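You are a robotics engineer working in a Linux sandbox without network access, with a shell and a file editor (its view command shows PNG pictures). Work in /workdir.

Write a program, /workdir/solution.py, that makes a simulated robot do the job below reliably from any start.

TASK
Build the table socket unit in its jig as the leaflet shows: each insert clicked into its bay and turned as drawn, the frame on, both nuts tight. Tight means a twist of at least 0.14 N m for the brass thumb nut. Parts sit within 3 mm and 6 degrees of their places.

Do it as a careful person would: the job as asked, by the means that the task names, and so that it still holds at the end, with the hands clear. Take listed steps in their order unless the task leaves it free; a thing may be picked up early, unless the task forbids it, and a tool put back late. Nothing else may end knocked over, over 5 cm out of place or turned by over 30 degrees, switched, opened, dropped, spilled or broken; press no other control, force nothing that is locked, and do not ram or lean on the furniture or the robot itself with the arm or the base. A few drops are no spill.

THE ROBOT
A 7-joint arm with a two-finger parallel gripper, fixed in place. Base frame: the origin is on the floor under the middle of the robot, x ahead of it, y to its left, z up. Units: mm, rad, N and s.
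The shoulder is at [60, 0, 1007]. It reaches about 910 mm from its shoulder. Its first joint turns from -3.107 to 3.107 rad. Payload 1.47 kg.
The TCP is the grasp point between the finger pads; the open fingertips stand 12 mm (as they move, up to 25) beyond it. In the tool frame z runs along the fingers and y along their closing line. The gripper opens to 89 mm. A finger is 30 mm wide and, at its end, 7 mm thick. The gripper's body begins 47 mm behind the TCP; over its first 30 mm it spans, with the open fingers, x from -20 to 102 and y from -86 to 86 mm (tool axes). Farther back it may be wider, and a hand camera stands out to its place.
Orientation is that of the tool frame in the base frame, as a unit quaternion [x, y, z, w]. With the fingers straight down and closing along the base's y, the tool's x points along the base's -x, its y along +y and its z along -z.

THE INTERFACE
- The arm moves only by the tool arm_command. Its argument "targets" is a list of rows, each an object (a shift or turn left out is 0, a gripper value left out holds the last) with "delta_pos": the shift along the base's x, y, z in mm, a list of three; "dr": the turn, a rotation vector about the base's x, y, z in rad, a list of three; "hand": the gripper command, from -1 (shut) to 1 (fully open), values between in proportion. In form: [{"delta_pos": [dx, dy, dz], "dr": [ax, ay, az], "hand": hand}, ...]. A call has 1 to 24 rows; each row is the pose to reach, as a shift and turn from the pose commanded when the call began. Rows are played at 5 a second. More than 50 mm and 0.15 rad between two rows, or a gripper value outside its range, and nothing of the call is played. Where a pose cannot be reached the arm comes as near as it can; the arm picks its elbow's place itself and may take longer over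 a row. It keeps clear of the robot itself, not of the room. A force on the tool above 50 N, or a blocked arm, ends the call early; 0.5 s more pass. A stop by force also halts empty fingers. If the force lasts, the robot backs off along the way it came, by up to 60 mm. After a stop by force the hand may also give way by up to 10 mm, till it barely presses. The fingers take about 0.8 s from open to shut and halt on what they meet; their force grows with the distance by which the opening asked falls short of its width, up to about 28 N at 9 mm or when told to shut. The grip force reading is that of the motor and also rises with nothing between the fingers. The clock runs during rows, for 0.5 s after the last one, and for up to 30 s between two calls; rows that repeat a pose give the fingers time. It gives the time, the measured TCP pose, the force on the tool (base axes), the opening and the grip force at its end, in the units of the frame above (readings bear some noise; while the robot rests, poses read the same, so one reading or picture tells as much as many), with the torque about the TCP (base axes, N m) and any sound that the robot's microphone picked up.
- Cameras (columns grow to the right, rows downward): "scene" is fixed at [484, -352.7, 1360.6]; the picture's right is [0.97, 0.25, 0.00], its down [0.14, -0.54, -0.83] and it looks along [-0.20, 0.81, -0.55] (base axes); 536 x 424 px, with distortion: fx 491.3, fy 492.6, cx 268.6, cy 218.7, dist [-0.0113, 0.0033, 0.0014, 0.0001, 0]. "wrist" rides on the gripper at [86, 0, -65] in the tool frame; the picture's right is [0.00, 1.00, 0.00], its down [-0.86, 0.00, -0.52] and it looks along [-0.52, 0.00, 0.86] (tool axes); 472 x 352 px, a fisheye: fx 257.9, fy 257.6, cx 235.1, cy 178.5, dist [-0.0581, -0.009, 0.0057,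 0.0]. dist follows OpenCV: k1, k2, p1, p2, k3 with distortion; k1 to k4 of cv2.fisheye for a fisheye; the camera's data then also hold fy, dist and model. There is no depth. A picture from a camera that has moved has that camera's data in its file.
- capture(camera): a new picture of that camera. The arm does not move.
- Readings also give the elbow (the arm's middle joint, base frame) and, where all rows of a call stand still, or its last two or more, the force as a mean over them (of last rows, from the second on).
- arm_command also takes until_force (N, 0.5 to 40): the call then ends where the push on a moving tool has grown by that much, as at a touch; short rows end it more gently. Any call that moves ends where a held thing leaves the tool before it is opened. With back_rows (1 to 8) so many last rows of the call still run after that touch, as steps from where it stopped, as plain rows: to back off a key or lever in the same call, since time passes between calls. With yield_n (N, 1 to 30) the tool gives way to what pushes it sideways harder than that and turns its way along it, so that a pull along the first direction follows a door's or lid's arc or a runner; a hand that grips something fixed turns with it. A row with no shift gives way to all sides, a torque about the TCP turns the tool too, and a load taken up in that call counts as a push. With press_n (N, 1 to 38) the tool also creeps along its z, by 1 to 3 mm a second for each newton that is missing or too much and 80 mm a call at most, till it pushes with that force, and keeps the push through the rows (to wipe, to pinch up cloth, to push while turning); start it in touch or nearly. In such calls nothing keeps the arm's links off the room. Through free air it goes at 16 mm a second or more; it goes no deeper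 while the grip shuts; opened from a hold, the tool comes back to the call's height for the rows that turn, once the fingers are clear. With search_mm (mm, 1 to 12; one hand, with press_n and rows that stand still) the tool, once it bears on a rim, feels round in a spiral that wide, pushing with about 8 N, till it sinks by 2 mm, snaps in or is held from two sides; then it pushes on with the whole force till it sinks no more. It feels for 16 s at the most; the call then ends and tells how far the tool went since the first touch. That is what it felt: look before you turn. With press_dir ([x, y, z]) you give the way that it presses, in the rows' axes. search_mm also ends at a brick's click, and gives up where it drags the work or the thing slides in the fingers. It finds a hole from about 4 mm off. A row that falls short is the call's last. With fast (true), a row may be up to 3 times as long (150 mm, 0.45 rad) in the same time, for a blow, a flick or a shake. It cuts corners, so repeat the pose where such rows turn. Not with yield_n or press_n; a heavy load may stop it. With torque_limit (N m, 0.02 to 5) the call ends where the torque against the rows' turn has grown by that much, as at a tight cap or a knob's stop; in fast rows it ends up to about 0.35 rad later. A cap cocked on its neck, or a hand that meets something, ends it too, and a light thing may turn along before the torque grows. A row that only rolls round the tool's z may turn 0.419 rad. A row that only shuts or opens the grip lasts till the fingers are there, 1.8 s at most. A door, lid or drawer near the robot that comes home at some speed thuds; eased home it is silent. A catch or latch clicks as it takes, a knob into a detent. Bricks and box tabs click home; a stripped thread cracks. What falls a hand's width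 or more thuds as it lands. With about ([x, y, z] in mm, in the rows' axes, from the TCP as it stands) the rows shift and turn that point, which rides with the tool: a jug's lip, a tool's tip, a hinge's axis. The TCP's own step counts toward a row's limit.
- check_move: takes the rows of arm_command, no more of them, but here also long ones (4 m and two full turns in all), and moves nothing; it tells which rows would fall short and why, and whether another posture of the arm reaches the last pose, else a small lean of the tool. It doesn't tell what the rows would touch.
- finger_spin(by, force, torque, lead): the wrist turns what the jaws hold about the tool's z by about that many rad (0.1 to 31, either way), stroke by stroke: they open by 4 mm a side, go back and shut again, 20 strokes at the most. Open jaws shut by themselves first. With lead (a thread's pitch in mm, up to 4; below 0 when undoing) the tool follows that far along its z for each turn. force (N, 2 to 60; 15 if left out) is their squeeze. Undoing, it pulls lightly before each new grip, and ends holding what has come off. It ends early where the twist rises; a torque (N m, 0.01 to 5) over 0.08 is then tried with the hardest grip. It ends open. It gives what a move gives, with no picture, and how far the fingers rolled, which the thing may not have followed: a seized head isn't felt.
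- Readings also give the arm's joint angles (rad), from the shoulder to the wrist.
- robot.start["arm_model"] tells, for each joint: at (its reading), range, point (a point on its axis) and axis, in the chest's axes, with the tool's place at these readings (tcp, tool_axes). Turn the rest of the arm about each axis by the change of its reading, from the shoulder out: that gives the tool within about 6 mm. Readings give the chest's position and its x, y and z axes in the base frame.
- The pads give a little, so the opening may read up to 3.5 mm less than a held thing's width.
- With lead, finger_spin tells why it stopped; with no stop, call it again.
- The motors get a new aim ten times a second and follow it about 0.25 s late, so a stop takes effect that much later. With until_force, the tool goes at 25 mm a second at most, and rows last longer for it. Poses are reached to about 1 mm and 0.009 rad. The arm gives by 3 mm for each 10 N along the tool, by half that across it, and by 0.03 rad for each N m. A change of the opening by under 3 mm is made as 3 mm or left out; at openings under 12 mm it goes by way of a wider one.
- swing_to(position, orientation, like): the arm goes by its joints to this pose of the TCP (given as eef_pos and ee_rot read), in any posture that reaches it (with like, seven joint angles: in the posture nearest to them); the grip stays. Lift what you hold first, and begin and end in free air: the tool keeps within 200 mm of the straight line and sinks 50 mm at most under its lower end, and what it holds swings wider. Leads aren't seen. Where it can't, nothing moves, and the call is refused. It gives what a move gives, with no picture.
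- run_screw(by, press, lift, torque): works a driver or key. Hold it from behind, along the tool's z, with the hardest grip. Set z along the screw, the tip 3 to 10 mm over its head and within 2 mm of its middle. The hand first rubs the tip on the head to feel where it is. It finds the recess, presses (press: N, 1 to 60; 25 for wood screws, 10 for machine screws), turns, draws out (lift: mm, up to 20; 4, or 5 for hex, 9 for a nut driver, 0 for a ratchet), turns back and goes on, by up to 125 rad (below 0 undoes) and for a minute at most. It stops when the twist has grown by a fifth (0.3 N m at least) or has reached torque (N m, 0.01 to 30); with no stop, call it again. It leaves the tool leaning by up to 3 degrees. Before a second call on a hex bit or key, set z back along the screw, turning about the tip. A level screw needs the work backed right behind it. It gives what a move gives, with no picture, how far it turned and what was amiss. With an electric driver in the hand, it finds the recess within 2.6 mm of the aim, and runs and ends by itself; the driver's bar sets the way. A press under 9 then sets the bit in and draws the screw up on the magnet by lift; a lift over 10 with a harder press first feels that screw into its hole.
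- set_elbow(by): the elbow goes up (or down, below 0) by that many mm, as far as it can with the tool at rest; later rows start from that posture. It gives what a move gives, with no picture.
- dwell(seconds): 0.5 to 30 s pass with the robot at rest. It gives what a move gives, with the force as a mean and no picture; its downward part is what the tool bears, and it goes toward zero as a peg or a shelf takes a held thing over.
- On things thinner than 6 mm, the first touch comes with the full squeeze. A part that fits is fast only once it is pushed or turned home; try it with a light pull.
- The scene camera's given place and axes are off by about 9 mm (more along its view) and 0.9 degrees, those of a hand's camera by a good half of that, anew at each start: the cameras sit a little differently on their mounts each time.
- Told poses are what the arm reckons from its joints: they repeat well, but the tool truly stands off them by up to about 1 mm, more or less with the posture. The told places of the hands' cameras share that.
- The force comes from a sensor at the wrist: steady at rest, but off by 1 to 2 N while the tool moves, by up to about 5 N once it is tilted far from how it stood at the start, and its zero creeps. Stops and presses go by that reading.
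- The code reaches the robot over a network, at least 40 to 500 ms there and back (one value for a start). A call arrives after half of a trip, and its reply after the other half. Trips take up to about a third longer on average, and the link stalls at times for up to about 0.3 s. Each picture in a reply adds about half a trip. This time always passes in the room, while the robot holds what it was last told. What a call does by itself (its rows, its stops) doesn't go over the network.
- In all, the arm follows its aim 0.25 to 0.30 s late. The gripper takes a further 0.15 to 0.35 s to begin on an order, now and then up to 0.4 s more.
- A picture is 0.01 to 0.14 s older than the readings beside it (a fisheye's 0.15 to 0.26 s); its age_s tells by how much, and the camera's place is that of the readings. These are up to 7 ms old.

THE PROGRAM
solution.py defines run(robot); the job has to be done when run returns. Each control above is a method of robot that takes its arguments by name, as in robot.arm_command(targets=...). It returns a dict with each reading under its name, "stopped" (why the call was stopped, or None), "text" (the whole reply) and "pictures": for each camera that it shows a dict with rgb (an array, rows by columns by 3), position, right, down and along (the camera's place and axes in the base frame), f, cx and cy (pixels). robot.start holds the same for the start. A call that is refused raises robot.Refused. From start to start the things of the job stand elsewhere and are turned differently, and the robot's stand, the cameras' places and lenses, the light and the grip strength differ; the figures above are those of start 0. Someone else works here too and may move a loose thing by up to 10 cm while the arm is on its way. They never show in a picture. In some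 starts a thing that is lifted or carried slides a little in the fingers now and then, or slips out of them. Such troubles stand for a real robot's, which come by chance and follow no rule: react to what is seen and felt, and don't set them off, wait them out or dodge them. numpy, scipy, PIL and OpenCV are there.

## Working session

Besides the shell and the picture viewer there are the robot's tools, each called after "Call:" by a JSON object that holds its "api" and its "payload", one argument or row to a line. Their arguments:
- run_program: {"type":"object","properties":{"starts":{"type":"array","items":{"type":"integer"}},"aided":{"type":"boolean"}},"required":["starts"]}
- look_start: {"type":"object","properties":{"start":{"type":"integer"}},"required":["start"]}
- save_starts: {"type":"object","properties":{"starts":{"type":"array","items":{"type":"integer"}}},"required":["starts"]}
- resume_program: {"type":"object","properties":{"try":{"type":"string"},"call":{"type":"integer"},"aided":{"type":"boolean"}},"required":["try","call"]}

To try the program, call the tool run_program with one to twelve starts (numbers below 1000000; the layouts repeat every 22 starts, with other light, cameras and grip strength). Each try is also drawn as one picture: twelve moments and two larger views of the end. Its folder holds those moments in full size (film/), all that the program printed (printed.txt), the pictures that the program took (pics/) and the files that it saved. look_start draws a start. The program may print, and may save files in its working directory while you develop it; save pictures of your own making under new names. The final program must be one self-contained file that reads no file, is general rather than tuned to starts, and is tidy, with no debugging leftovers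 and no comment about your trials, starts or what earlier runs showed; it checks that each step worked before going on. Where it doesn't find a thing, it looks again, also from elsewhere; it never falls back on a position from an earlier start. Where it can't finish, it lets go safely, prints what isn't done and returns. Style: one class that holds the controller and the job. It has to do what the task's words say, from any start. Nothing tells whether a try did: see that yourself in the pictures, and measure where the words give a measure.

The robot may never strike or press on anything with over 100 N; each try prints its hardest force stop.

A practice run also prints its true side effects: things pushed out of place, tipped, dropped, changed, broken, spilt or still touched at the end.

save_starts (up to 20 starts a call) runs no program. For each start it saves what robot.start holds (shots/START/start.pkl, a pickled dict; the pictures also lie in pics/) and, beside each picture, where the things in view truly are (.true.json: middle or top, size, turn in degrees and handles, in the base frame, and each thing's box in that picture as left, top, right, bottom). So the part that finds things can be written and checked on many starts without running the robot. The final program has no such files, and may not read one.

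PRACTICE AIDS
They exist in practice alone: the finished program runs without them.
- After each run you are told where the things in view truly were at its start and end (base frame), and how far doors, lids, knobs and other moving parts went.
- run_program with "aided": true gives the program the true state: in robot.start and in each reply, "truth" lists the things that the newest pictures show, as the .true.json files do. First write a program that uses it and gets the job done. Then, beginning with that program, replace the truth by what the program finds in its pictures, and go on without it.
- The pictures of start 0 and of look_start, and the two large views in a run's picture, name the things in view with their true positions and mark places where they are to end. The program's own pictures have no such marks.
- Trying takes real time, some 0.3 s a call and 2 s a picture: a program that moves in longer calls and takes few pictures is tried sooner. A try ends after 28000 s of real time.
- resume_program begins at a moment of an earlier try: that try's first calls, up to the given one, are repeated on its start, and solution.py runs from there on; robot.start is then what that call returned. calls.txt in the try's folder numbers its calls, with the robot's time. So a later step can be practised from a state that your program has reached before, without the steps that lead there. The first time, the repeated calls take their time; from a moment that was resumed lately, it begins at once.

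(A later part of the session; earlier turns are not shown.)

```bash
cd /workdir; cat src/g_job.py
```

```text
# ------------------------------------------------------------------ the job

BENCH_GUESS = 740.0
CRUISE = 128.0                  # height of the TCP above the bench while it travels
CARRY = 50.0                    # height of a carried part's underside: above anything that lies about
SLIDE = 10.0                    # how far a part may have slid down in the fingers
LOOKOUTS = [[(-220, -130), (40, -130), (300, -130)], [(-120, -200), (170, -200)],
            [(-280, -50), (-60, -40), (160, -40), (340, -50)]]


class SocketUnitJob:
    """The arm's controller and the job.  The bench's axes: x along the housing, y away from the robot."""

    def __init__(self, robot):
        self.robot, self.reading = robot, robot.start
        self.arm = make_arm(robot.start)
        self.mount = np.zeros(6)
        camera = make_view(robot.start['pictures']['wrist'])
        self.seat = (camera.place - self.tool()[1]) @ camera.axes
        self.bench = (np.eye(3), BENCH_GUESS * Z)
        self.sense = 1
        self.fixtures, self.ground = [], rectangle(314, 74).tolist()
        self.inserts = [self.new_part(name, shape, bay) for name, shape, bay in INSERTS]
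        self.frame = self.new_part('face frame', FRAME)
        self.nuts = [self.new_part(f'{side} thumb nut', NUT, x) for side, x in (('left', -STUD_X), ('right', STUD_X))]
        self.board = self.new_part('nut board', BOARD)
        self.parts = self.inserts + [self.frame] + self.nuts
        self.held = None

    @staticmethod
    def new_part(name, shape, x=0.0):
        return Record(name=name, shape=shape, x=x, R=None, p=None, share=0.0, read=False,
                      doubtful=False, absent=[], placed=False, done=False)

    def run(self):
        try:
            self.find_jig()
            views = self.look_around(LOOKOUTS[0])
            self.fit_housing(views, 10)
            self.map_fixtures(views)
            self.measure_housing(views)
            self.map_fixtures(views)
            self.identify(views, self.parts + [self.board])
            for part in self.inserts:
                self.install(part, self.seat_insert)
            self.install(self.frame, self.seat_frame)
            for nut in self.nuts:
                self.install(nut, self.screw_nut)
        except (RuntimeError, self.robot.Refused) as trouble:
            print('Stopping:', trouble)
        self.stand_clear()
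        missing = [part.name for part in self.parts if not part.done]
        print('Not done: ' + ', '.join(missing) if missing else 'The socket unit is built.')

    # -------------------------------------------------------------- places

    def on_bench(self, x, y, z=0.0):
        return self.bench[1] + self.bench[0] @ np.array([x, y, z], float)

    def in_bench(self, p):
        return (p - self.bench[1]) @ self.bench[0]

    def stance_at(self, x, y, z, yaw=90.0, tilt=0.0):
        return np.array([*self.on_bench(x, y, z), bearing(self.bench[0][:, 0]) + np.radians(yaw), np.radians(tilt)])

    def loose(self):
        return [part for part in self.parts + [self.board] if part.p is not None and not part.placed]

    @staticmethod
    def box_of(part):
        return part.R, part.p, part.shape.size / 2

    def boxes_of(self, part):
        """Closer than one box: the frame without its window, the board with its pegs."""
        if part is self.frame:
            return [block(np.multiply(low, [side, side, 1]), (126 * side, 29 * side, 6), part.R, part.p)
                    for side in (1, -1) for low in ((-126, 23, -6), (96, -29, -6))]
        pegs = [block((-28, -4, 0), (28, 4, 11), part.R, part.p)] if part is self.board else []
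        return [self.box_of(part)] + pegs

    def obstacles(self, but=None):
        """The fixtures, the parts, and fences beyond the stretch of bench on which things were seen."""
        boxes = self.fixtures + [box for part in self.parts + [self.board]
                                 if part.p is not None and part is not but for box in self.boxes_of(part)]
        for side in (1, -1):
            end = max([300.0] + [side * x for x, _ in self.ground])
            boxes += [block((side * (end + 65), -400, 0), (side * 2000, 600, 45), *self.bench),
                      block((side * (end + 140), -100, 0), (side * 2000, 600, 265), *self.bench)]
        return boxes

    def gap_round(self, shape, R, p, boxes):
        return clearance(R[None], p[None], [block(-shape.size / 2, shape.size / 2)], boxes)[0]

    def room(self, stances, opening, but=None, load=None):
        """For many stances: the gap to the nearest obstacle, below 0 where the hand meets the bench."""
        R, p = pose_of(stances)
        boxes = hand_boxes(opening)
        top = block((-2000, -2000, -100), (2000, 2000, 0), *self.bench)
        gap = clearance(R, p, boxes + ([load] if load else []), self.obstacles(but))
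        return np.where(clearance(R, p, boxes, [top]) > 1.5, gap, -1.0)

    # -------------------------------------------------------------- moving

    def tool(self):
        return Rotation.from_quat(self.reading['ee_rot']).as_matrix(), np.array(self.reading['eef_pos'], float)

    def stance(self):
        return stance_of(*self.tool())

    def play(self, stances, **options):
        """Runs the tool through the stances; False if something stopped it."""
        R0, p0 = self.tool()
        for first in range(0, len(stances), 22):
            R, p = pose_of(stances[first:first + 22])
            rows = [dict(delta_pos=shift.tolist(), dr=turn.tolist()) for shift, turn in zip(p - p0, turn_of(R @ R0.T))]
            self.reading = self.robot.arm_command(targets=rows, **options)
            if self.reading['stopped']:
                return False
            R0, p0 = R[-1], p[-1]
        return True

    def glide(self, goal, step=20.0, **options):
        """A short straight move."""
        now = self.stance()
        goal = np.array([*goal[:3], now[3] + wrap(goal[3] - now[3]), goal[4]])
        return self.play(between([now, goal, goal], step), **options)

    def miss(self, goal):
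        (R, p), (Rg, pg) = self.tool(), pose_of(goal)
        return np.linalg.norm(p - pg) + 130 * np.linalg.norm(turn_of(R @ Rg.T))

    def settle(self, goal, within=0.6):
        for _ in range(3):
            if self.miss(goal) > within:
                self.glide(goal)

    def feel_down(self, goal, force=5.0, step=4.0):
        """Lowers the tool to the goal; False if it touched something on the way."""
        return self.glide(goal, step, until_force=force)

    def sink(self, goal, force):
        """Lowers the tool, giving way sideways, till it bears on something with about this force.

        Gives how far above the goal it ends.
        """
        free, borne = np.array(self.reading['force']), 0
        self.feel_down(goal, force, 1.5)
        for _ in range(14):
            push, now = self.reading['force'] - free, self.stance()
            borne += push[2] > 0.6 * force
            if now[2] < goal[2] + 1.2 or borne == 2 or self.has_slipped():
                break
            down = min(0.3 * (force - push[2]), now[2] - goal[2])
            self.glide(np.array([*(now[:3] + [*(0.2 * push[:2]), -down]), *goal[3:]]))
        return self.stance()[2] - goal[2]

    def rise(self, by):
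        goal = raised(self.stance(), by)
        for _ in range(3):
            if self.stance()[2] < goal[2] - 2:
                self.glide(goal, 12.0)

    def grip(self, opening):
        hand = float(np.clip((opening - 44.8) / 44, -1, 1))
        self.reading = self.robot.arm_command(targets=[dict(hand=hand)])

    def length_of(self, keys):
        """A way's length; with a part in the fingers, what lies over the unit counts fourfold."""
        x, y, _ = self.in_bench(between(keys, 5.0, np.inf)[:, :3]).T
        return len(x) + 3 * bool(self.held) * np.sum((np.abs(x) < 150) & (np.abs(y) < 60))

    def route(self, goal):
        """Key stances from here to the goal: up, across (round the unit or leaflet if need be) and down."""
        ends = [self.stance(), goal.copy()]
        for end in ends:
            outward = bearing(end[:3] - self.arm.points[0])
            end[3] = outward + wrap(end[3] - outward)
        load, heights = None, [CRUISE, CRUISE + 60]
        if self.held:
            R, middle, half = self.box_of(self.held.load)
            load = R, middle + SLIDE / 2 * Z, half + SLIDE / 2 * np.abs(R[2])
            heights.insert(0, CARRY + max(np.abs(up @ R) @ half - up @ middle for up in pose_of(np.array(ends))[0][:, 2]))
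        best = (-np.inf, None)
        for height, slant in product(heights, (1, 0)):
            ways = []
            for end in ends:
                top = raised(end, max(self.bench[1][2] + height - end[2], 0))
                x, y, z = self.in_bench(top[:3])
                ways.append([[top, np.array([*self.on_bench(*by, z), end[3], slant * end[4]])]
                             for by in ((x, y), (x, -80), (x, 75), (np.clip(x, -100, 150), -80))])
            routes = [np.array([ends[0], *out, *back[::-1], ends[1]]) for out, back in product(*ways)]
            for keys in sorted(routes, key=self.length_of):
                path = between(keys[1:-1], 25.0)
                joints, ease = postures(self.arm, path)
                smooth = len(path) < 2 or np.abs(np.diff(joints, axis=0)).max() < 0.6
                gap = self.room(path, self.reading['grip_width'], load=load).min()
                merit = min(gap, 100 * ease.min()) if smooth else -50.0
                if merit > 3:
                    return keys
                best = max(best, (merit, keys), key=lambda way: way[0])
        if best[0] < -8:
            raise RuntimeError('there is no clear way for the hand')
        return best[1]

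    def travel(self, goal):
        """Goes to a stance in free air; False if the held part was lost on the way."""
        for _ in range(3):
            keys = self.route(goal)
            step = 25.0 if self.held else 40.0
            path = np.concatenate([between(keys[:2], 15.0), between(keys[1:-1], step),
                                   between([*keys[-2:], keys[-1]], 15.0)])
            arrived = self.play(path)
            if self.held and not self.still_holding():
                return False
            if not arrived:
                self.rise(25)
                continue
            self.lift_elbow(goal)
            self.settle(goal, 2.0)
            if self.miss(goal) < 5:
                return True
            self.straighten_arm()
        raise RuntimeError('the hand does not get where it should')

    def lift_elbow(self, stance):
        """Keeps the elbow from drifting out to the side."""
        joints = np.array([postures(self.arm, stance[None])[0][0], self.reading['joint angles']])
        best, now = forward(self.arm, joints)[2][:, 3, 2]
        if best - now > 25:
            self.reading = self.robot.set_elbow(by=float(best - now))

    def straighten_arm(self):
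        """Brings the arm back to its elbow-up posture, high above the near side of the jig."""
        goal = self.stance_at(0, -130, 260)
        self.rise(max(self.bench[1][2] + 200 - self.stance()[2], 0))
        R, p = pose_of(goal)
        self.reading = self.robot.swing_to(position=p.tolist(), orientation=Rotation.from_matrix(R).as_quat().tolist(),
                                           like=postures(self.arm, goal[None])[0][0].tolist())

    # -------------------------------------------------------------- seeing

    def look(self):
        self.reading = self.robot.dwell(seconds=0.5)
        view = make_view(self.robot.capture(camera='wrist')['pictures']['wrist'])
        view.place, view.mount = self.tool()[1] + view.axes @ self.seat, self.mount
        hide_fingers(view, *self.tool(), self.reading['grip_width'])
        view.bare = bare_bench(view)
        view.plain = np.median(view.tone[view.bare], 0)
        return view

    def look_around(self, lookouts):
        """Pictures straight down from high above the bench."""
        views = []
        for x, y in lookouts:
            stance = self.stance_at(x, y, 280, tilt=31)
            if postures(self.arm, stance[None])[1][0] > 0.05:
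                self.travel(stance)
                views.append(self.look())
        return views

    def set_bench(self, yaw, p):
        away = spin(Z, yaw)[:, 1] @ (p - self.arm.points[0]) > 0
        self.bench = (spin(Z, yaw if away else yaw + np.pi), p)

    def find_jig(self):
        shoulder = self.arm.points[0] * [1, 1, 0] + BENCH_GUESS * Z
        scene = make_view(self.robot.start['pictures']['scene'])
        guesses = [spot_jig(scene, shoulder + 250 * X, 800)[1:]]
        guesses += [(a - np.pi / 2, shoulder + 520 * spin(Z, a)[:, 0]) for a in np.radians([45, 10, 80, -25])]
        self.grip(OPEN)
        for yaw, p in guesses:
            self.set_bench(yaw, p)
            for view in self.look_around([(0, -130)]):
                self.set_bench(*spot_jig(view, p, 420)[1:])
                R, p, share = fit([view], BAYS, *self.bench, (10, 10, 10, 0.002, 0.002, 0.05), reaches=(8, 6, 4, 3, 2))
                if share > 0.6:
                    self.set_bench(bearing(R[:, 0]), p)
                    return
        raise RuntimeError('the housing is not to be seen')

    def fit_housing(self, views, height_known):
        R, p, share = calibrate(views, *self.bench, height_known, self.mount)
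        if share < 0.6:
            raise RuntimeError('the housing does not look as it should')
        self.set_bench(bearing(R[:, 0]), p)

    def map_fixtures(self, views):
        """The jig with the housing, and the one tall thing near it: the leaning leaflet and its prop."""
        self.fixtures = [block(low, high, *self.bench) for low, high in JIG]
        grid = np.array(list(product(range(-280, 281, 14), range(50, 240, 8), np.radians(range(-15, 16, 3)))))
        R, p = self.bench[0] @ spin(Z, grid[:, 2]), self.bench[1] + grid[:, :2] @ self.bench[0].T[:2]
        thin = Record(outline=LEAFLET.outline[::2], hue=LEAFLET.hue)
        k = sum(agreement(view, thin, R, p, 7.0) for view in views).argmax()
        R, p, share = fit(views, LEAFLET, R[k], p[k], (10, 10, 1, 0.01, 0.01, 0.05), reaches=(8, 5, 3, 2))
        if share > 0.3:
            self.fixtures += [block((-216, -3, -4), (216, 60, 305), R @ spin(X, -np.arcsin(LEAN[1])), p),
                              block((-216, 55, 0), (216, 200, 90), R, p), block((-216, 100, 0), (216, 190, 180), R, p)]

    def measure_housing(self, views):
        """Close looks from all sides and a touch on the rim place the housing and the camera's seat."""
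        close = []
        for place in ((45, 0, 135, 0), (0, -25, 135, 90), (-45, 0, 135, 180), (0, 10, 135, -50), (0, 10, 135, 230),
                      (0, -105, 120, 90, 31)):
            stance = self.stance_at(*place)
            if postures(self.arm, stance[None])[1][0] > 0.1 and self.room(stance[None], OPEN)[0] > 8:
                self.travel(stance)
                close.append(self.look())
< truncated lines 310-546 >
...grasp.stance[:3] - part.p)), grasp.stance[3] + turn, grasp.stance[4]])
        if share < 0.4 or np.linalg.norm(p - part.p) > 6 or self.room(stance[None], grasp.opening, part)[0] < 0:
            return False
        part.R, part.p = spin(Z, turn) @ part.R, p
        if grasp.purpose == 'fit' and part.shape.marked:
            _, same_way, same_face = np.diag(read_marks([view], part.shape, part.R, p)[0].T @ part.R)
            if min(same_face, abs(same_way) if part.shape.hollow else same_way) < 0.9:
                return False
        self.grip(grasp.opening)
        if self.feel_down(raised(stance, 6.0)) and self.feel_down(stance):
            self.grip(0)
            width, (R, p) = self.reading['grip_width'], self.tool()
            if (part.shape.size.min() - 2 if grasp.purpose == 'shift' else grasp.width - 4.5) < width < grasp.width + 3:
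                load = Record(shape=part.shape, R=aligned(pose_of(stance)[0].T @ part.R, Y), p=(part.p - p) @ R * [1, 0, 1])
                self.held, part.p, part.doubtful = Record(part=part, load=load, width=width), None, False
                return True
            self.grip(grasp.opening)
        self.rise(45)
        self.grip(OPEN)
        return False

    def carrying(self, R, p):
        """The stance that brings the held part to the pose (R, p)."""
        stance = stance_of(R @ self.held.load.R.T, p)
        stance[:3] -= pose_of(stance)[0] @ self.held.load.p
        return stance

    def free_stance(self, tilt, avoid):
        """Where to set the held part down with this tilt: on free bench, ready for its next grasp."""
        part, load, (_, _, level) = self.held.part, self.held.load, self.bench[1]
        hull = cv2.convexHull(np.array(self.ground, np.float32))
        spots = np.array([self.on_bench(x, y) for x, y in product(range(-400, 401, 20), range(-220, 201, 20))
                          if cv2.pointPolygonTest(hull, (x, y), True) > -10])
        now, half = self.stance(), part.shape.size / 2
        yaws = now[3] + np.radians(np.arange(-180, 180, 15))
        spot, yaw = np.repeat(spots, len(yaws), 0), np.tile(yaws, len(spots))
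        R = tool_axes(yaw, tilt)
        lying = R @ load.R
        middle = spot + height_of(part.shape, lying)[:, None] / 2 * Z
        gap = clearance(lying, middle, [block(-half, half)], self.obstacles(), 45.0)
        stances = np.column_stack([middle - R @ load.p, yaw, np.full(len(yaw), tilt)])
        stances[:, 2] = np.maximum(stances[:, 2], level + lowest_tip(tilt) + finger_reach(self.held.width) * np.cos(tilt))
        cost = (np.linalg.norm(stances[:, :2] - now[:2], axis=1) / 150 + 0.3 * np.abs(yaw - now[3]) - gap / 15
                + np.abs(np.linalg.norm((spot - self.arm.points[0])[:, :2], axis=1) - 500) / 200)
        for at in avoid:
            cost += 5 * (np.linalg.norm(stances[:, :2] - at[:2], axis=1) < 60)
        order = np.array([k for k in np.argsort(cost) if gap[k] > 10], int)
        fallback = None
        for batch in np.array_split(order, len(order) // 150 + 1):
            if not len(batch):
                break
            low = stances[batch]
            top = raised(low, level + CRUISE - low[:, 2])
            ease = postures(self.arm, np.concatenate([low, top]))[1].reshape(2, -1).min(0)
            room = np.min([self.room(low, self.held.width + 16), self.room(top, OPEN),
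                           self.room(raised(low, self.waiting_height(low)), OPEN)], 0)
            for k in batch[(ease > 0.25) & (room > 7)][:30]:
                turns = [np.eye(3)] if part.shape is NUT else [np.eye(3), spin(Z, np.pi)]
                fallback = stances[k] if fallback is None else fallback
                if all(self.best_grasp(part, working_grasps(part.shape, lying[k] @ turn, middle[k])) for turn in turns):
                    return stances[k]
        if fallback is None:
            raise RuntimeError(f'there is no room to set the {part.name} down')
        return fallback

    def set_down(self, tilt=None):
        """Lays the held part on free bench: with this tilt of the tool, or else one that levels it."""
        part, tried = self.held.part, []
        if tilt is None:
            tilts = np.linspace(*TIP_TILTS, 181)
            tilt = tilts[np.abs((tool_axes(0.0, tilts) @ self.held.load.R)[:, 2]).max(1).argmax()]
        for _ in range(4):
            stance = self.free_stance(tilt, tried)
            tried.append(stance)
            if not self.travel(raised(stance, self.waiting_height(stance) + 12)):
                return
            self.follow_others(self.look(), None)
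            if self.room(stance[None], self.held.width + 16, load=self.box_of(self.held.load))[0] > 2:
                self.feel_down(raised(stance, 5.0), 3.0)
                if not self.reading['stopped']:
                    self.feel_down(raised(stance, -2.5), 2.5, 1.5)
                if not self.still_holding():
                    return
                if self.stance()[2] < stance[2] + 15:
                    part.doubtful = part.shape is NUT and abs(tilt) > 0.5
                    self.let_go(self.held.width + 16)
                    self.rise(self.waiting_height(stance))
                    self.grip(OPEN)
                    return
        raise RuntimeError(f'the {part.name} cannot be set down')

    def fetch(self, part):
        """Ends with the part in the fingers as it is to be fitted; on the way it is moved or stood up."""
        for _ in range(20):
            self.locate(part)
            if self.fell_home(part):
                return
            ready = part.read and is_level(part.R)
            grasp = ready and self.best_grasp(part, working_grasps(part.shape, part.R, part.p))
            grasp = grasp or self.best_grasp(part, shifting_grasps(part.shape, part.R, part.p))
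            if not grasp:
                self.make_room(part)
            elif self.pick(part, grasp):
                if grasp.purpose == 'fit':
                    return
                self.set_down(grasp.later_tilt)
        raise RuntimeError(f'the {part.name} cannot be picked up')

    def make_room(self, part):
        """Moves the nearest part that can be moved out of the fingers' way."""
        box = self.box_of(part)
        others = [(gap_between(*box, *self.box_of(other)), k, other) for k, other in enumerate(self.loose())
                  if other is not part and other is not self.board]
        for gap, _, other in sorted(others):
            if gap < 60:
                self.locate(other)
                grasp = self.best_grasp(other, shifting_grasps(other.shape, other.R, other.p))
                if grasp:
                    if self.pick(other, grasp):
                        self.set_down(grasp.later_tilt)
                    return
        raise RuntimeError(f'there is no room to take hold of the {part.name}')

    # -------------------------------------------------------------- building

    def install(self, part, fasten):
        for _ in range(10):
            self.fetch(part)
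            if fasten(part):
                part.done = True
                print(f'{part.name}: fitted')
                return
            if self.held:
                self.set_down()
        raise RuntimeError(f'the {part.name} does not go in')

    def home_of(self, part, bottom):
        """The part's pose in the unit, its underside at this height, turned as suits the hand."""
        p = self.on_bench(self.sense * part.x, 0, bottom + part.shape.size[2] / 2)
        if part.shape.marked and not part.shape.hollow:
            return self.bench[0] @ spin(Z, np.pi * (self.sense < 0)), p
        poses = self.bench[0] @ spin(Z, np.radians(np.arange(0, 360, 90 if part.shape is NUT else 180)))
        joints = postures(self.arm, np.array([self.carrying(R, p) for R in poses]))[0]
        return poses[np.abs(joints[:, 6]).argmin()], p

    def fell_home(self, part):
        """Whether an insert or the frame that slipped has dropped into its place, turned as drawn."""
        (x, y, z), (way, _, face) = self.in_bench(part.p), np.diag(self.bench[0].T @ part.R)
        way = self.sense * way if part.shape.marked and not part.shape.hollow else abs(way)
        proud = z + part.shape.size[2] / 2 - SEATED_TOP
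        return (part.shape is not NUT and part.read and min(way, face) > 0.99
                and np.hypot(x - self.sense * part.x, y) < 3 and abs(proud) < (12 if part.shape.marked else 2.5))

    def check_hold(self):
        """Looks whether the frame or nut still sits in the fingers as it was taken."""
        view, load, (R, p) = self.look(), self.held.load, self.tool()
        slides = np.arange(-4, 11)[:, None] * R[:, 2]
        k = agreement(view, load.shape, R @ load.R, p + R @ load.p + slides, 1.0).argmax()
        spread = (3, 0.5, 3, 0.005, 0.03, 0.005) if load.shape is FRAME else (0.2, 0.7, 2, 0.005, 0.005, 0.005)
        Rn, pn, share = fit([view], load.shape, R @ load.R, p + R @ load.p + slides[k], spread, R, (5, 3, 2, 2))
        pitch, slide = turn_of(R.T @ Rn @ load.R.T)[1], ((pn - p) @ R - load.p) * [1, 0, 1]
        self.last_hold = (share, pitch, slide)
        if np.linalg.norm(slide) < 2.5 and abs(pitch) < 0.02:
            return share > 0.3
        if share > 0.45:
            load.R, load.p = spin(Y, pitch) @ load.R, load.p + slide
        return False

    def lower_into(self, stance, depth, force):
        """Lowers the part from just above the stance to `depth` under it; gives how far under it got."""
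        if self.feel_down(raised(stance, 11.0)) and self.feel_down(raised(stance, 4.0)):
            self.settle(raised(stance, 3.0), 0.45)
        if not self.has_slipped():
            self.sink(raised(stance, -depth), force)
        return stance[2] - self.stance()[2]

    def feel_in(self, part, bottom, depth, enough, force):
        """Carries the part to its place and lowers it from where its underside is at `bottom`.

        Where it bears on a rim before it is `enough` down, it is tried again round about.
        """
        stance = self.carrying(*self.home_of(part, bottom))
        if not self.travel(raised(stance, max(SEATED_TOP - bottom, 0) + SLIDE + 5)):
            return False
        for x, y in ((0, 0), (0, 0), (1.3, 0), (-1.3, 0), (0, 1.3), (0, -1.3), (1.5, 1.5), (-1.5, -1.5)):
            if not part.shape.marked and not self.check_hold():
                break
            reached = self.lower_into(stance + [*(self.bench[0] @ [x, y, 0]), 0, 0], depth, force)
            if not self.still_holding():
                return False
            if reached > enough:
                return True
            self.rise(max(reached, 0) + 12)
        return False

    def mark_placed(self, part, bottom):
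        part.R, part.p = self.bench[0], self.on_bench(self.sense * part.x, 0, bottom + part.shape.size[2] / 2)
        part.placed = True

    def over_unit(self, x, z, yaw):
        """The stance that has the fingertips, as they stand, at this place along the unit."""
        return np.array([*self.on_bench(x, 0, z + finger_reach(self.reading['grip_width'])), yaw, 0])

    def touch(self, x, z, yaw, force, depth=4.0):
        """Feels for a top that should be at height z; gives how far it stands proud."""
        level = self.over_unit(x, z, yaw)
        self.feel_down(raised(level, depth + 1), force)
        return self.sink(raised(level, -depth), force) - depth

    def seat_insert(self, part):
        if self.held:
            lowest = (RIM if part.shape.hollow else SEATED_TOP) + 1.5
            fingertips = RIM + 16 - (finger_reach(self.held.width) - self.held.load.p[2])
            if not self.feel_in(part, RIM, min(fingertips - lowest, 15.0), 6.3, 7.0):
                return False
            self.let_go(self.held.width + 8)
            self.rise(20)
        self.mark_placed(part, SEATED_TOP - 32)
        self.click_home(part)
        self.rise(30)
        self.grip(OPEN)
        return True

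    def click_home(self, part):
        """Pushes on the insert's face with the fingertips till it clicks."""
        self.grip(31 if part.shape.hollow else 0)
        now = self.stance()
        turn = wrap(2 * (self.stance_at(0, 0, 0, 0 if part.shape.hollow else 90)[3] - now[3])) / 2
        seated, clicked = self.over_unit(self.sense * part.x, SEATED_TOP, now[3] + turn), False
        if self.miss(seated) > 40:
            self.travel(raised(seated, 25.0))
        for force in (30, 36, 38):
            self.settle(raised(seated, 14.0), 1.0)
            self.feel_down(seated, 5.0, 2.0)
            self.reading = self.robot.arm_command(targets=[dict(delta_pos=[0, 0, 0])] * 12, press_n=force, yield_n=3)
            clicked, proud = clicked or 'snap' in self.reading['text'], self.stance()[2] - seated[2]
            self.rise(10)
            if clicked and proud < 2 or force == 38 and proud < 0.5:
                return
        raise RuntimeError(f'the {part.name} does not click home')

    def seat_frame(self, part):
        if self.held:
            depth = STUD_TOP - RIM + 1
            if not self.feel_in(part, STUD_TOP, depth, depth - 8, 5.0):
                return False
            self.let_go(self.held.width + 12)
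            self.rise(45)
        self.mark_placed(part, RIM)
        self.grip(0)
        yaw = self.stance_at(0, 0, 0)[3]
        for x in (-97, 97):
            self.travel(self.over_unit(x, SEATED_TOP + 30, yaw))
            if self.touch(x, SEATED_TOP, yaw, 10.0) > 2.0:
                part.placed, part.doubtful = False, True
            self.rise(30)
        self.grip(OPEN)
        return part.placed

    def screw_nut(self, nut):
        depth = STUD_TOP - NUT_START + 0.7
        if not self.feel_in(nut, STUD_TOP, depth, 5.0, 6.0):
            return False
        self.held = None
        self.mark_placed(nut, SEATED_TOP)
        for _ in range(6):
            self.reading = self.robot.finger_spin(by=25, force=15, torque=0.2, lead=0.8)
            if 'rose to the torque' in self.reading['text']:
                break
            if 'nothing' in self.reading['text']:
                nut.placed, nut.doubtful = False, True
                self.rise(40)
                self.grip(OPEN)
                return False
        else:
            raise RuntimeError(f'the {nut.name} does not get tight')
        self.rise(25)
        self.grip(0)
        yaw = self.stance()[3]
        if self.touch(self.sense * nut.x, SEATED_TOP + 14, yaw, 4.0) > 2.0:
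            raise RuntimeError(f'the {nut.name} is not down on the frame')
        self.rise(30)
        self.grip(OPEN)
        return True

    def stand_clear(self):
        try:
            if self.held:
                self.set_down()
        except (RuntimeError, self.robot.Refused):
            self.feel_down(raised(self.stance(), -CRUISE), 3.0)
            self.grip(self.reading['grip_width'] + 14)
        self.rise(max(self.bench[1][2] + 170 - self.stance()[2], 0))


def run(robot):
    SocketUnitJob(robot).run()
```

```bash
cd /workdir; sed -n 305,550p src/g_job.py
```

```text
                      (0, -105, 120, 90, 31)):
            stance = self.stance_at(*place)
            if postures(self.arm, stance[None])[1][0] > 0.1 and self.room(stance[None], OPEN)[0] > 8:
                self.travel(stance)
                close.append(self.look())
        self.fit_housing(views + close, 10)
        self.grip(50)
        yaw = bearing(self.bench[0][:, 0])
        self.travel(self.over_unit(0, RIM + 15, yaw))
        proud = self.touch(0, RIM, yaw, 4.0, 10.0)
        if abs(proud) > 8.5:
            raise RuntimeError("the housing's rim is not where it is seen")
        self.bench[1][2] += proud
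        self.rise(40)
        self.grip(OPEN)
        self.fit_housing(close, 0.05)
        self.sense = max((1, -1), key=lambda sense: self.orange_mark(views + close, sense))

    def orange_mark(self, views, sense):
        """How orange the housing's wall is where the mark belongs, were the housing turned this way."""
        wall = np.array([self.on_bench(sense * x, sense * -28, z) for x in range(-118, -85, 2) for z in (26, 30, 34)])
        facing = [view for view in views if sense * self.in_bench(view.place)[1] < -45]
        return max([np.sort(np.log(sample(v.tone, project(v, wall)) + 1) @ (X - Z))[-6] for v in facing] + [0.2])

    def sightings(self, view, part, near=None):
        """Fits of the part's shape to likely places in a picture: (R, p, share) each."""
        (R, p), shape = self.bench, part.shape
        around = (view.place if near is None else near) * [1, 1, 0] + p * Z
        reach = 340 if near is None else 200 + shape.anchor
        spots = patches(view, shape, R, around, reach)
        if not shape.anchor:
            spots = np.concatenate([lumps(view, R, around, reach), spots])
        x, y, _ = self.in_bench(spots).T
        keep = (np.abs(x) < 520) & (np.abs(y) < 300)
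        for box in self.fixtures:
            keep &= ~hides(camera_pose(view)[1], box, spots)
        tried = []
        for spot in spots[keep]:
            if all(np.linalg.norm((spot - at)[:2]) > 8 for at in tried):
                if shape.anchor or has_colour(view, shape, R, spot):
                    tried.append(spot)
        found = [match(view, shape, spot, p[2]) for spot in tried[:12]]
        return [seen for seen in found if shape is FRAME or has_colour(view, shape, *seen[:2])]

    def claim(self, part, R, p, share):
        """Takes a sighting as the part's pose, unless something better seen already fills that place."""
        others = [box for other in self.loose() if other is not part and other.share > share - 0.1
                  and {id(other.shape), id(part.shape)} != {id(NUT), id(BOARD)} for box in self.boxes_of(other)]
        if others and self.gap_round(part.shape, R, p, others) < -5:
            return False
        part.R, part.p, part.share = R, p, share
        return True

    def identify(self, views, parts):
        """Gives each part its best sighting; places where a close look found nothing count for less."""
        found = [(part, R, p, share - 0.12 * sum(np.linalg.norm(p - at) < 20 for at in part.absent))
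                 for part in parts for view in views for R, p, share in self.sightings(view, part)]
        for part, R, p, share in sorted(found, key=lambda f: -f[3]):
            if part.p is None and share > (0.74 if part.shape.grey else 0.62):
                if self.claim(part, R, p, share) and share > 0.8:
                    self.ground.append(self.in_bench(p)[:2].tolist())

    def search(self, part):
        """Looks over the whole bench for a part, from more places if need be, and at last into the unit."""
        for lookouts in LOOKOUTS:
            views = self.look_around(lookouts)
            for view in views:
                self.follow_others(view, part, 260)
            self.identify(views, [other for other in self.parts if other.p is None and not other.placed])
            if part.p is not None or self.pick_out(views, part, self.bench[1], (460, 280), []):
                return
        for x in (-80, 80):
            part.R, part.p, part.doubtful = np.eye(3), self.on_bench(x, 0, RIM), True
            if self.study(part, self.looks_at(part, 4)):
                return
        part.p = None
        raise RuntimeError(f'the {part.name} is not to be seen')

    def find_near(self, view, part, least):
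        """Finds a part in one picture, at or round the place where it was."""
        before, found = part.p, self.sightings(view, part, part.p)
        if part.shape is FRAME or has_colour(view, part.shape, part.R, part.p):
            found.append(fit_resting(view, part.shape, part.R, part.p))
        merits = [share - 0.12 * (np.linalg.norm(p - before) > 25) - 0.08 * part.shape.grey for _, p, share in found]
        for k in np.argsort(merits)[::-1]:
            if merits[k] > least and np.linalg.norm(found[k][1] - before) < 170 and self.claim(part, *found[k]):
                return True
        return False

    def follow_others(self, view, but, within=200):
        """Notices neighbours that have been moved."""
        for part in self.loose():
            if part is not but and np.linalg.norm((part.p - view.place)[:2]) < within + part.shape.anchor:
                if sample(view.clear, project(view, part.p)) > 0.99:
                    if fit_resting(view, part.shape, part.R, part.p)[2] < 0.4:
                        self.find_near(view, part, 0.65)

    def resting_spots(self, part, around, reach):
        """Points round a place that the part could fill: near the bench or another thing, inside none."""
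        ticks = [np.arange(-far, far + 1, 4.0) for far in reach] + [np.arange(6, 90, 5.0)]
        spots = np.stack(np.meshgrid(*ticks), -1).reshape(-1, 3)
        away, spots = spots[:, 2], spots @ self.bench[0].T + [*around[:2], self.bench[1][2]]
        for R, middle, half in self.obstacles(part)[:-4]:
            away = np.minimum(away, np.linalg.norm(np.maximum(np.abs((spots - middle) @ R) - half, 0), axis=1))
        for at in part.absent:
            away[np.linalg.norm(spots - at, axis=1) < 20] = 0
        return spots[(away > 1) & (away < min(0.6 * part.shape.size.max(), 80))]

    def pick_out(self, views, part, around, reach, guesses):
        """Finds a part that may lie askew or on other things, from several pictures."""
        if len(views) < 2:
            return False
        R, p, share = sift(views, part.shape, self.resting_spots(part, around, reach), guesses)
        if share < 0.52:
            return False
        if part.shape is NUT:
            R = R @ spin(Z, bearing(R[2]))
        resting = self.bench[1][2] + height_of(part.shape, aligned(R, Z)) / 2
        if is_level(R) or abs(p[2] - resting) < 1.5 and np.abs(R[2]).max() > 0.99:
            R, p[2] = aligned(R, Z), resting if p[2] < resting + 2.5 else p[2]
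        part.R, part.p, part.share = R, p, share
        return True

    def study(self, part, views):
        flat = [seen for view in views[:1] for seen in self.sightings(view, part, part.p)]
        return self.pick_out(views, part, part.p, [125 + part.shape.anchor] * 2, flat + [(part.R, part.p)])

    def viewpoint(self, part, tried):
        """A free stance from which the camera sees the part well, and a lying insert's face or back."""
        distance = 185 if part.shape is not FRAME else 290 if part.doubtful else 230
        yaw, tilt, back = np.array(list(product(np.radians(range(0, 360, 15)), np.radians([0, 15, 30, 45]), (0, 60)))).T
        R = tool_axes(yaw, tilt)
        sight = R @ [-0.5175, 0, 0.8557] * distance + back[:, None] * spin(Z, yaw)[:, :, 0]
        stances = np.column_stack([part.p - sight - R @ CAMERA_SEAT, yaw, tilt])
        ease = postures(self.arm, stances)[1]
        cost = 0.1 * np.abs(wrap(yaw - self.stance()[3])) + tilt + back / 100 - np.minimum(ease, 0.4)
        if abs(part.R[2, 2]) < 0.5 and not tried:
            cost += 10 * np.maximum(0.48 - np.abs(unit(sight) @ part.R[:, 2]), 0)
        if part.shape is FRAME and not tried:
            cost += np.abs(R[:, :, 0] @ part.R[:, 0])
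        for box in self.fixtures:
            cost += [2 * hides(eye, box, part.p[None])[0] for eye in part.p - sight]
        for stance in tried:
            cost += 2 * np.maximum(1 - np.abs(wrap(yaw - stance[3])) / 1.6, 0)
        usable = (ease > 0.1) & (np.minimum(self.room(stances, OPEN), self.room(raised(stances, 30), OPEN)) > 5)
        return next((stances[k] for k in np.argsort(cost) if usable[k]), None)

    def looks_at(self, part, count):
        """Close pictures of a part's place, each from another side."""
        tried, views = [], []
        for _ in range(count):
            tried.append(self.viewpoint(part, tried))
            if tried[-1] is None:
                break
            self.travel(tried[-1])
            views.append(self.look())
        for view in views[:1]:
            self.follow_others(view, part)
        return views

    def locate(self, part):
        """Leaves the part's pose, and for an insert the way its marks face, known.

        One close look does for a part that lies plainly on the bench; in doubt it takes four.
        """
        for _ in range(12):
            if part.p is None:
                self.search(part)
            before, views = part.p, self.looks_at(part, 4 if part.doubtful else 1)
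            if not part.doubtful:
                seen = bool(views) and self.find_near(views[0], part, 0.55)
                if seen and np.linalg.norm(part.p - before) > 25:
                    continue
                part.doubtful = (not seen or part.share < 0.62 or part.shape is NUT and part.R[2, 2] < 0.9
                                 or self.gap_round(part.shape, part.R, part.p, self.obstacles(part)) < 0.5)
                if part.doubtful:
                    continue
            elif not self.study(part, views):
                part.absent, part.p = part.absent + [before], None
                continue
            self.ground.append(self.in_bench(part.p)[:2].tolist())
            part.absent, part.doubtful, part.read = [], False, True
            if part.shape.marked:
                part.R, part.read = read_marks(views, part.shape, part.R, part.p)
            return
        raise RuntimeError(f'the {part.name} is not to be seen clearly')

    # -------------------------------------------------------------- picking up and setting down

    def waiting_height(self, stances):
        """How far above a low stance the hand waits, clear of anything that lies on the bench."""
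        return np.maximum(self.bench[1][2] + 72 - stances[..., 2], 30)

    def best_grasp(self, part, grasps):
        """The grasp with the most room and ease, given the opening to come down with; None if none goes."""
        if not grasps:
            return None
        stances = np.array([grasp.stance for grasp in grasps])
        above = raised(stances, self.waiting_height(stances))
        top = raised(stances, np.maximum(self.bench[1][2] + CRUISE - stances[:, 2], 30))
        ease = postures(self.arm, np.concatenate([stances, top]))[1].reshape(2, -1).min(0)
        usable = (ease > 0.1) & (np.minimum(self.room(above, OPEN, part), self.room(top, OPEN, part)) > 2)
        costs = np.array([grasp.cost for grasp in grasps]) - np.minimum(ease, 0.5)
        best, least = None, np.inf
        for k, spare in product([k for k in np.argsort(costs) if usable[k]], FINGER_ROOMS):
            opening = grasps[k].width + 2 * spare
            if costs[k] - 0.1 * min(spare, 6) < least and opening < OPEN:
                gap = self.room(np.linspace(stances[k], above[k], 4), opening, part).min()
                cost = costs[k] - 0.1 * min(gap, spare, 6)
                if gap > 1.2 and cost < least:
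                    best, least = Record(**{**vars(grasps[k]), 'opening': opening}), cost
        return best

    def has_slipped(self):
        return bool(self.held) and (abs(self.reading['grip_width'] - self.held.width) > 4
                                    or 'left the tool' in self.reading['text'])

    def still_holding(self):
        """False, with the part taken to be somewhere under the hand, once it has left the fingers."""
        if self.has_slipped():
            self.held.part.doubtful = True
            self.let_go(OPEN)
            self.rise(max(self.bench[1][2] + 170 - self.stance()[2], 0))
        return bool(self.held)

    def let_go(self, opening):
        """Opens the fingers; the part is taken to be where it was held."""
        part, load = self.held.part, self.held.load
        R, p = self.tool()
        part.R, part.p, self.held = R @ load.R, p + R @ load.p, None
        part.p[2] = min(part.p[2], self.bench[1][2] + height_of(part.shape, part.R) / 2)
        self.grip(opening)

    def pick(self, part, grasp):
        """Takes the part, after a last look from just above it; False if it was not there or not caught."""
        part.doubtful = True
        self.travel(raised(grasp.stance, self.waiting_height(grasp.stance)))
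        view = self.look()
        self.follow_others(view, part)
        R, p, share = fit_resting(view, part.shape, part.R, part.p)
        turn = 0.0 if part.shape is NUT and abs(R[2, 2]) > 0.9 else turn_of(R @ part.R.T)[2]
        stance = np.array([*(p + spin(Z, turn) @ (grasp.stance[:3] - part.p)), grasp.stance[3] + turn, grasp.stance[4]])
        if share < 0.4 or np.linalg.norm(p - part.p) > 6 or self.room(stance[None], grasp.opening, part)[0] < 0:
            return False
        part.R, part.p = spin(Z, turn) @ part.R, p
        if grasp.purpose == 'fit' and part.shape.marked:
```

```bash
cd /workdir; cat drops.py t_sift.py rv.py ed.py lg.sh st.sh; cat t_close.py; ls runs | tail -30
```

```text
from rv import *
def samples(pat='018*'):
    for d in sorted(glob.glob('/workdir/runs/'+pat)):
        for name,at_,ns in pickle.load(open(d+'/notes.pkl','rb')):
            yield d,name,at_,ns
def get(d,name,at_,ns):
    L=[load(f'{d}/v{n:04d}.pkl') for n in ns]; job=L[0][0]; part=[p for p in job.parts if p.name==name][0]
    T={tuple(t['centre']):t for _,_,tr in L for t in tr if (t['name']==name or 'nut' in name and t['name']=='brass thumb nut')}
    others=[p.p for p in job.nuts if p is not part and p.p is not None] if 'nut' in name else []
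    T=[t for t in T.values() if all(np.linalg.norm(np.array(t['centre'])-o)>8 for o in others)]
    t=min(T,key=lambda t:np.linalg.norm(t['centre']-at_)) if T else None
    return job,part,[v for _,v,_ in L],t
def crop(v,p,items=(),r=45,z=2.5):
    c=project(v,np.array(p,float)); im=draw(v,items,z=z,gain=1.2); im=cv2.copyMakeBorder(im,400,400,400,400,0)
    x,y=np.clip((c*z).astype(int),-200,[472*z+200,352*z+200]).astype(int)+400; h=int(r*z); return im[y-h:y+h,x-h:x+h].copy()
if __name__=='__main__':
    ims=[]
    for s in samples():
        if 'nut' in s[1]:
            job,part,V,t=get(*s)
            if t:
                for v in V: ims.append(crop(v,t['centre'],r=28,z=4))
                cv2.putText(ims[-4],f"{t['tilt']} {job.in_bench(np.array(t['centre'])).round()}",(2,14),0,.5,(0,255,255),1)
    sheet(ims,8)
from drops import *
import sys,time
ims=[]; k=0
for i,s in enumerate(samples(sys.argv[3] if len(sys.argv)>3 else '018*')):
    if sys.argv[1]!='all' and not any(w in s[1] for w in sys.argv[1].split(',')): continue
    job,part,V,t=get(*s)
    if not t: continue
    V=V[:int(sys.argv[2])]
    c=np.array(t['centre'],float); t0=time.time()
    part.doubtful=True; ok=job.study(part,V); R,p,sh=part.R,part.p,part.share*ok; t1=time.time()
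    if ok and part.shape.marked: part.R,part.read=read_marks(V,part.shape,R,p); R=part.R
    g=ok and (is_level(R) and job.best_grasp(part,working_grasps(part.shape,R,p)) or job.best_grasp(part,shifting_grasps(part.shape,R,p)))
    G=g and f'{g.purpose} tilt {np.degrees(g.stance[4]):.0f} w{g.width:.0f} o{g.opening:.0f} c{g.cost:.1f} {time.time()-t1:.0f}s'
    e=np.linalg.norm(p-c); tilt=np.degrees(np.arccos(R[2,2]))
    print(i,s[0][-7:],s[1][:6],job.in_bench(c).round(),t['tilt'],'off',round(np.linalg.norm((c-s[2])[:2])),'| err %.1f tilt %.0f share %.2f  %.0fs'%(e,tilt,sh,time.time()-t0),'BAD' if e>4 else '',G,flush=True)
    if e>4: ims+=[crop(v,c,[(part.shape,R,p,(255,0,255))],r=110,z=1) for v in V]
if ims: sheet(ims,2*len(V))
"""replay helpers"""
from data import *
globals().update(load_src())
START=pickle.load(open('/workdir/shots/0/start.pkl','rb'))
class Fake:
    start=START; Refused=KeyError
def rundir(r): return glob.glob(f'/workdir/runs/{r}')[0]
def load(f):
    s=pickle.load(open(f,'rb')); pic=dict(s['pic']); pic['rgb']=cv2.imdecode(pic['rgb'],1)
    job=SocketUnitJob(Fake); st=s['state']
    for k,v in st.items():
        if not k.endswith('_'): setattr(job,k,v)
    by={p.name:p for p in job.parts+[job.board]}
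    for n,R,p,sh,pl in st['parts_']: by[n].R,by[n].p,by[n].share,by[n].placed=R,p,sh,pl
    if st['held_']:
        n,R,p,w=st['held_']; job.held=Record(part=by[n],load=Record(shape=by[n].shape,R=R,p=p),width=w,opening=w+16)
    v=make_view(pic); v.mount=job.mount; hide_fingers(v,*job.tool(),job.reading['grip_width'])
    v.bare=bare_bench(v); v.plain=np.median(v.tone[v.bare],0); job.look=lambda *a,**k:v; v.rgb=pic['rgb']; job.by={k.split()[0]:p for k,p in by.items()}
    return job,v,s['truth']
def at(r,n): return load(f'{rundir(r)}/v{n:04d}.pkl')
def draw(v,items=(),z=1,gain=1.3,crop=None):
    im=np.clip(v.rgb[...,::-1]*gain,0,255).astype(np.uint8); im=cv2.resize(im,None,fx=z,fy=z,interpolation=cv2.INTER_CUBIC)
    for sh,R,p,c in items:
        px,ac,s,ch=trace(v,sh,R,p)
        for a in px[s]: cv2.circle(im,tuple(((a+.5)*z).astype(int)),1,c,-1)
    if crop: im=im[int(crop[1]*z):int(crop[3]*z),int(crop[0]*z):int(crop[2]*z)]
    return im
def sheet(ims,n=3):
    ims=list(ims)
    while len(ims)%n: ims.append(ims[0]*0)
    cv2.imwrite('/workdir/tmp/v.png',np.vstack([np.hstack(ims[i:i+n]) for i in range(0,len(ims),n)]))
if __name__=='__main__':
    import sys
    ims=[]
    for n in sys.argv[2].split(','):
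        job,v,tr=at(sys.argv[1],int(n)); it=[(p.shape,p.R,p.p,(255,0,255)) for p in job.loose()]
        if job.held: R,p=job.tool(); it.append((job.held.load.shape,R@job.held.load.R,p+R@job.held.load.p,(0,255,255)))
        ims.append(draw(v,it if len(sys.argv)>3 else ())); cv2.putText(ims[-1],n,(5,20),0,.7,(0,255,255),2)
    sheet(ims,min(3,len(ims)))
def sub(f,old,new,count=1):
    s=open('/workdir/src/'+f).read(); assert s.count(old)>=1,('missing',old[:60]); assert count!=1 or s.count(old)==1,('many',old[:60])
    open('/workdir/src/'+f,'w').write(s.replace(old,new))
def func(f,name,new):
    """replace a def (any indent) by new text"""
    import re
    s=open('/workdir/src/'+f).read(); m=re.search(r'^( *)(@staticmethod\n *)?def '+name+r'\(',s,re.M); assert m,name
    ind=len(m.group(1)); lines=s[m.end():].split('\n'); n=1
    while n<len(lines) and (not lines[n].strip() or len(lines[n])-len(lines[n].lstrip())>ind): n+=1
    while not lines[n-1].strip(): n-=1
    rest='\n'.join(lines[n:])
    if not new: rest=rest.lstrip('\n'); open('/workdir/src/'+f,'w').write(s[:m.start()]+rest); return
    open('/workdir/src/'+f,'w').write(s[:m.start()]+new.strip('\n')+'\n'+rest)
#!/bin/bash
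# lg.sh RUN from to : compact log between call numbers
awk -v a=$2 -v b=$3 '{ if (match($0,/[\[<][0-9]+ ?/)) n=substr($0,RSTART+1,RLENGTH-1)+0; if (n>=a && n<=b) print }' /workdir/runs/$1/log.txt | grep -v "\] look" | sed -E 's/^ +//; s/ t[0-9]+\]/]/; s/ q\[.*//; s/(travel [^>]*> True) at\([^)]*\) F\[[^]]*\]/\1/; s/ +/ /g' | cut -c1-${W:-190}
#!/bin/bash
for d in runs/$1; do l=$d/log.txt; echo "$d picks $(grep -cE 'pick .*-> True' $l) failed $(grep -cE 'pick .*-> False' $l) drops $(grep -c 'left the tool' $l) thud $(grep -c thud $l) lower $(grep -c lower_into $l) search $(grep -c '] search' $l) straighten $(grep -c straighten $l) room $(grep -c make_room $l) holdF $(grep -c 'check_hold -> False' $l) touch $(grep '] touch' $l | sed 's/.*-> //' | tr -d '\n')"; done
from rv import *
import time,sys
CAL=pickle.load(open('tmp/cal.pkl','rb'))
CAMR=np.array([[0,1,0],[-0.8557,0,-0.5175],[-0.5175,0,0.8557]]).T
def mask(v):
    R=v.axes@CAMR.T; hide_fingers(v,R,v.place-R@CAMERA_SEAT,OPEN)
def mkjob(d):
    mount,Rh,ph=CAL[num(d)]; job=SocketUnitJob(Fake); job.mount[:]=mount; job.bench=(Rh,ph-39*Z)
    job.fixtures=[block(l,h,*job.bench) for l,h in (((-158,-38,0),(158,38,5.5)),((-125.5,-28.5,0),(125.5,28.5,RIM)))]
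    return job
def getv(job,d,n):
    s=shot(d,n)
    if s is None: return None
    v=make_view(s['pic']); v.mount=job.mount; mask(v); v.bare=bare_bench(v); v.rgb=s['pic']['rgb']; return v
if __name__=='__main__':
  for d in DIRS[int(sys.argv[2]):int(sys.argv[3])]:
    T=things(d); job=mkjob(d); line=[]; t0=time.time()
    for part in job.inserts+[job.frame,job.nuts[0],job.board]:
        name=part.name.replace('left','brass'); C=[t['centre'] for k,t in T.items() if k.startswith(name)]
        if sys.argv[1]=='c':
            if part is job.board: continue
            v=getv(job,d,'p_'+name.replace(' ','_')); out=job.sightings(v,part,v.place+v.axes[:,2]*170) if v else []
        else: out=[o for n in ('s0','s1','s2') for o in job.sightings(getv(job,d,n),part)]
        out=[(o[2],min(np.linalg.norm(o[1]-c) for c in C),job.in_bench(o[1])) for o in out]
        good=[o for o in out if o[1]<8]; bad=[o for o in out if o[1]>=8]
        g=max(good,key=lambda o:o[0]) if good else (0,0); b=max(bad,key=lambda o:o[0]) if bad else (0,0,np.zeros(3))
        line.append(f"{name[:3]} {g[0]*100:.0f}/{b[0]*100:.0f}"+(f"{b[2][:2].round().astype(int).tolist()}e{b[1]:.0f}" if b[0]>g[0]-.15 else ''))
    print(num(d),round(time.time()-t0),' '.join(line),flush=True)
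012_start7
012_start8
013_start6
014_start0
014_start1
014_start2
014_start6
015_start0
016_start1
016_start2
016_start3
016_start4
016_start5
016_start6
017_start4
018_start10
018_start12
018_start4
018_start5
018_start9
019_start22
019_start23
019_start24
019_start25
019_start26
019_start27
019_start28
019_start29
019_start30
019_start31
```

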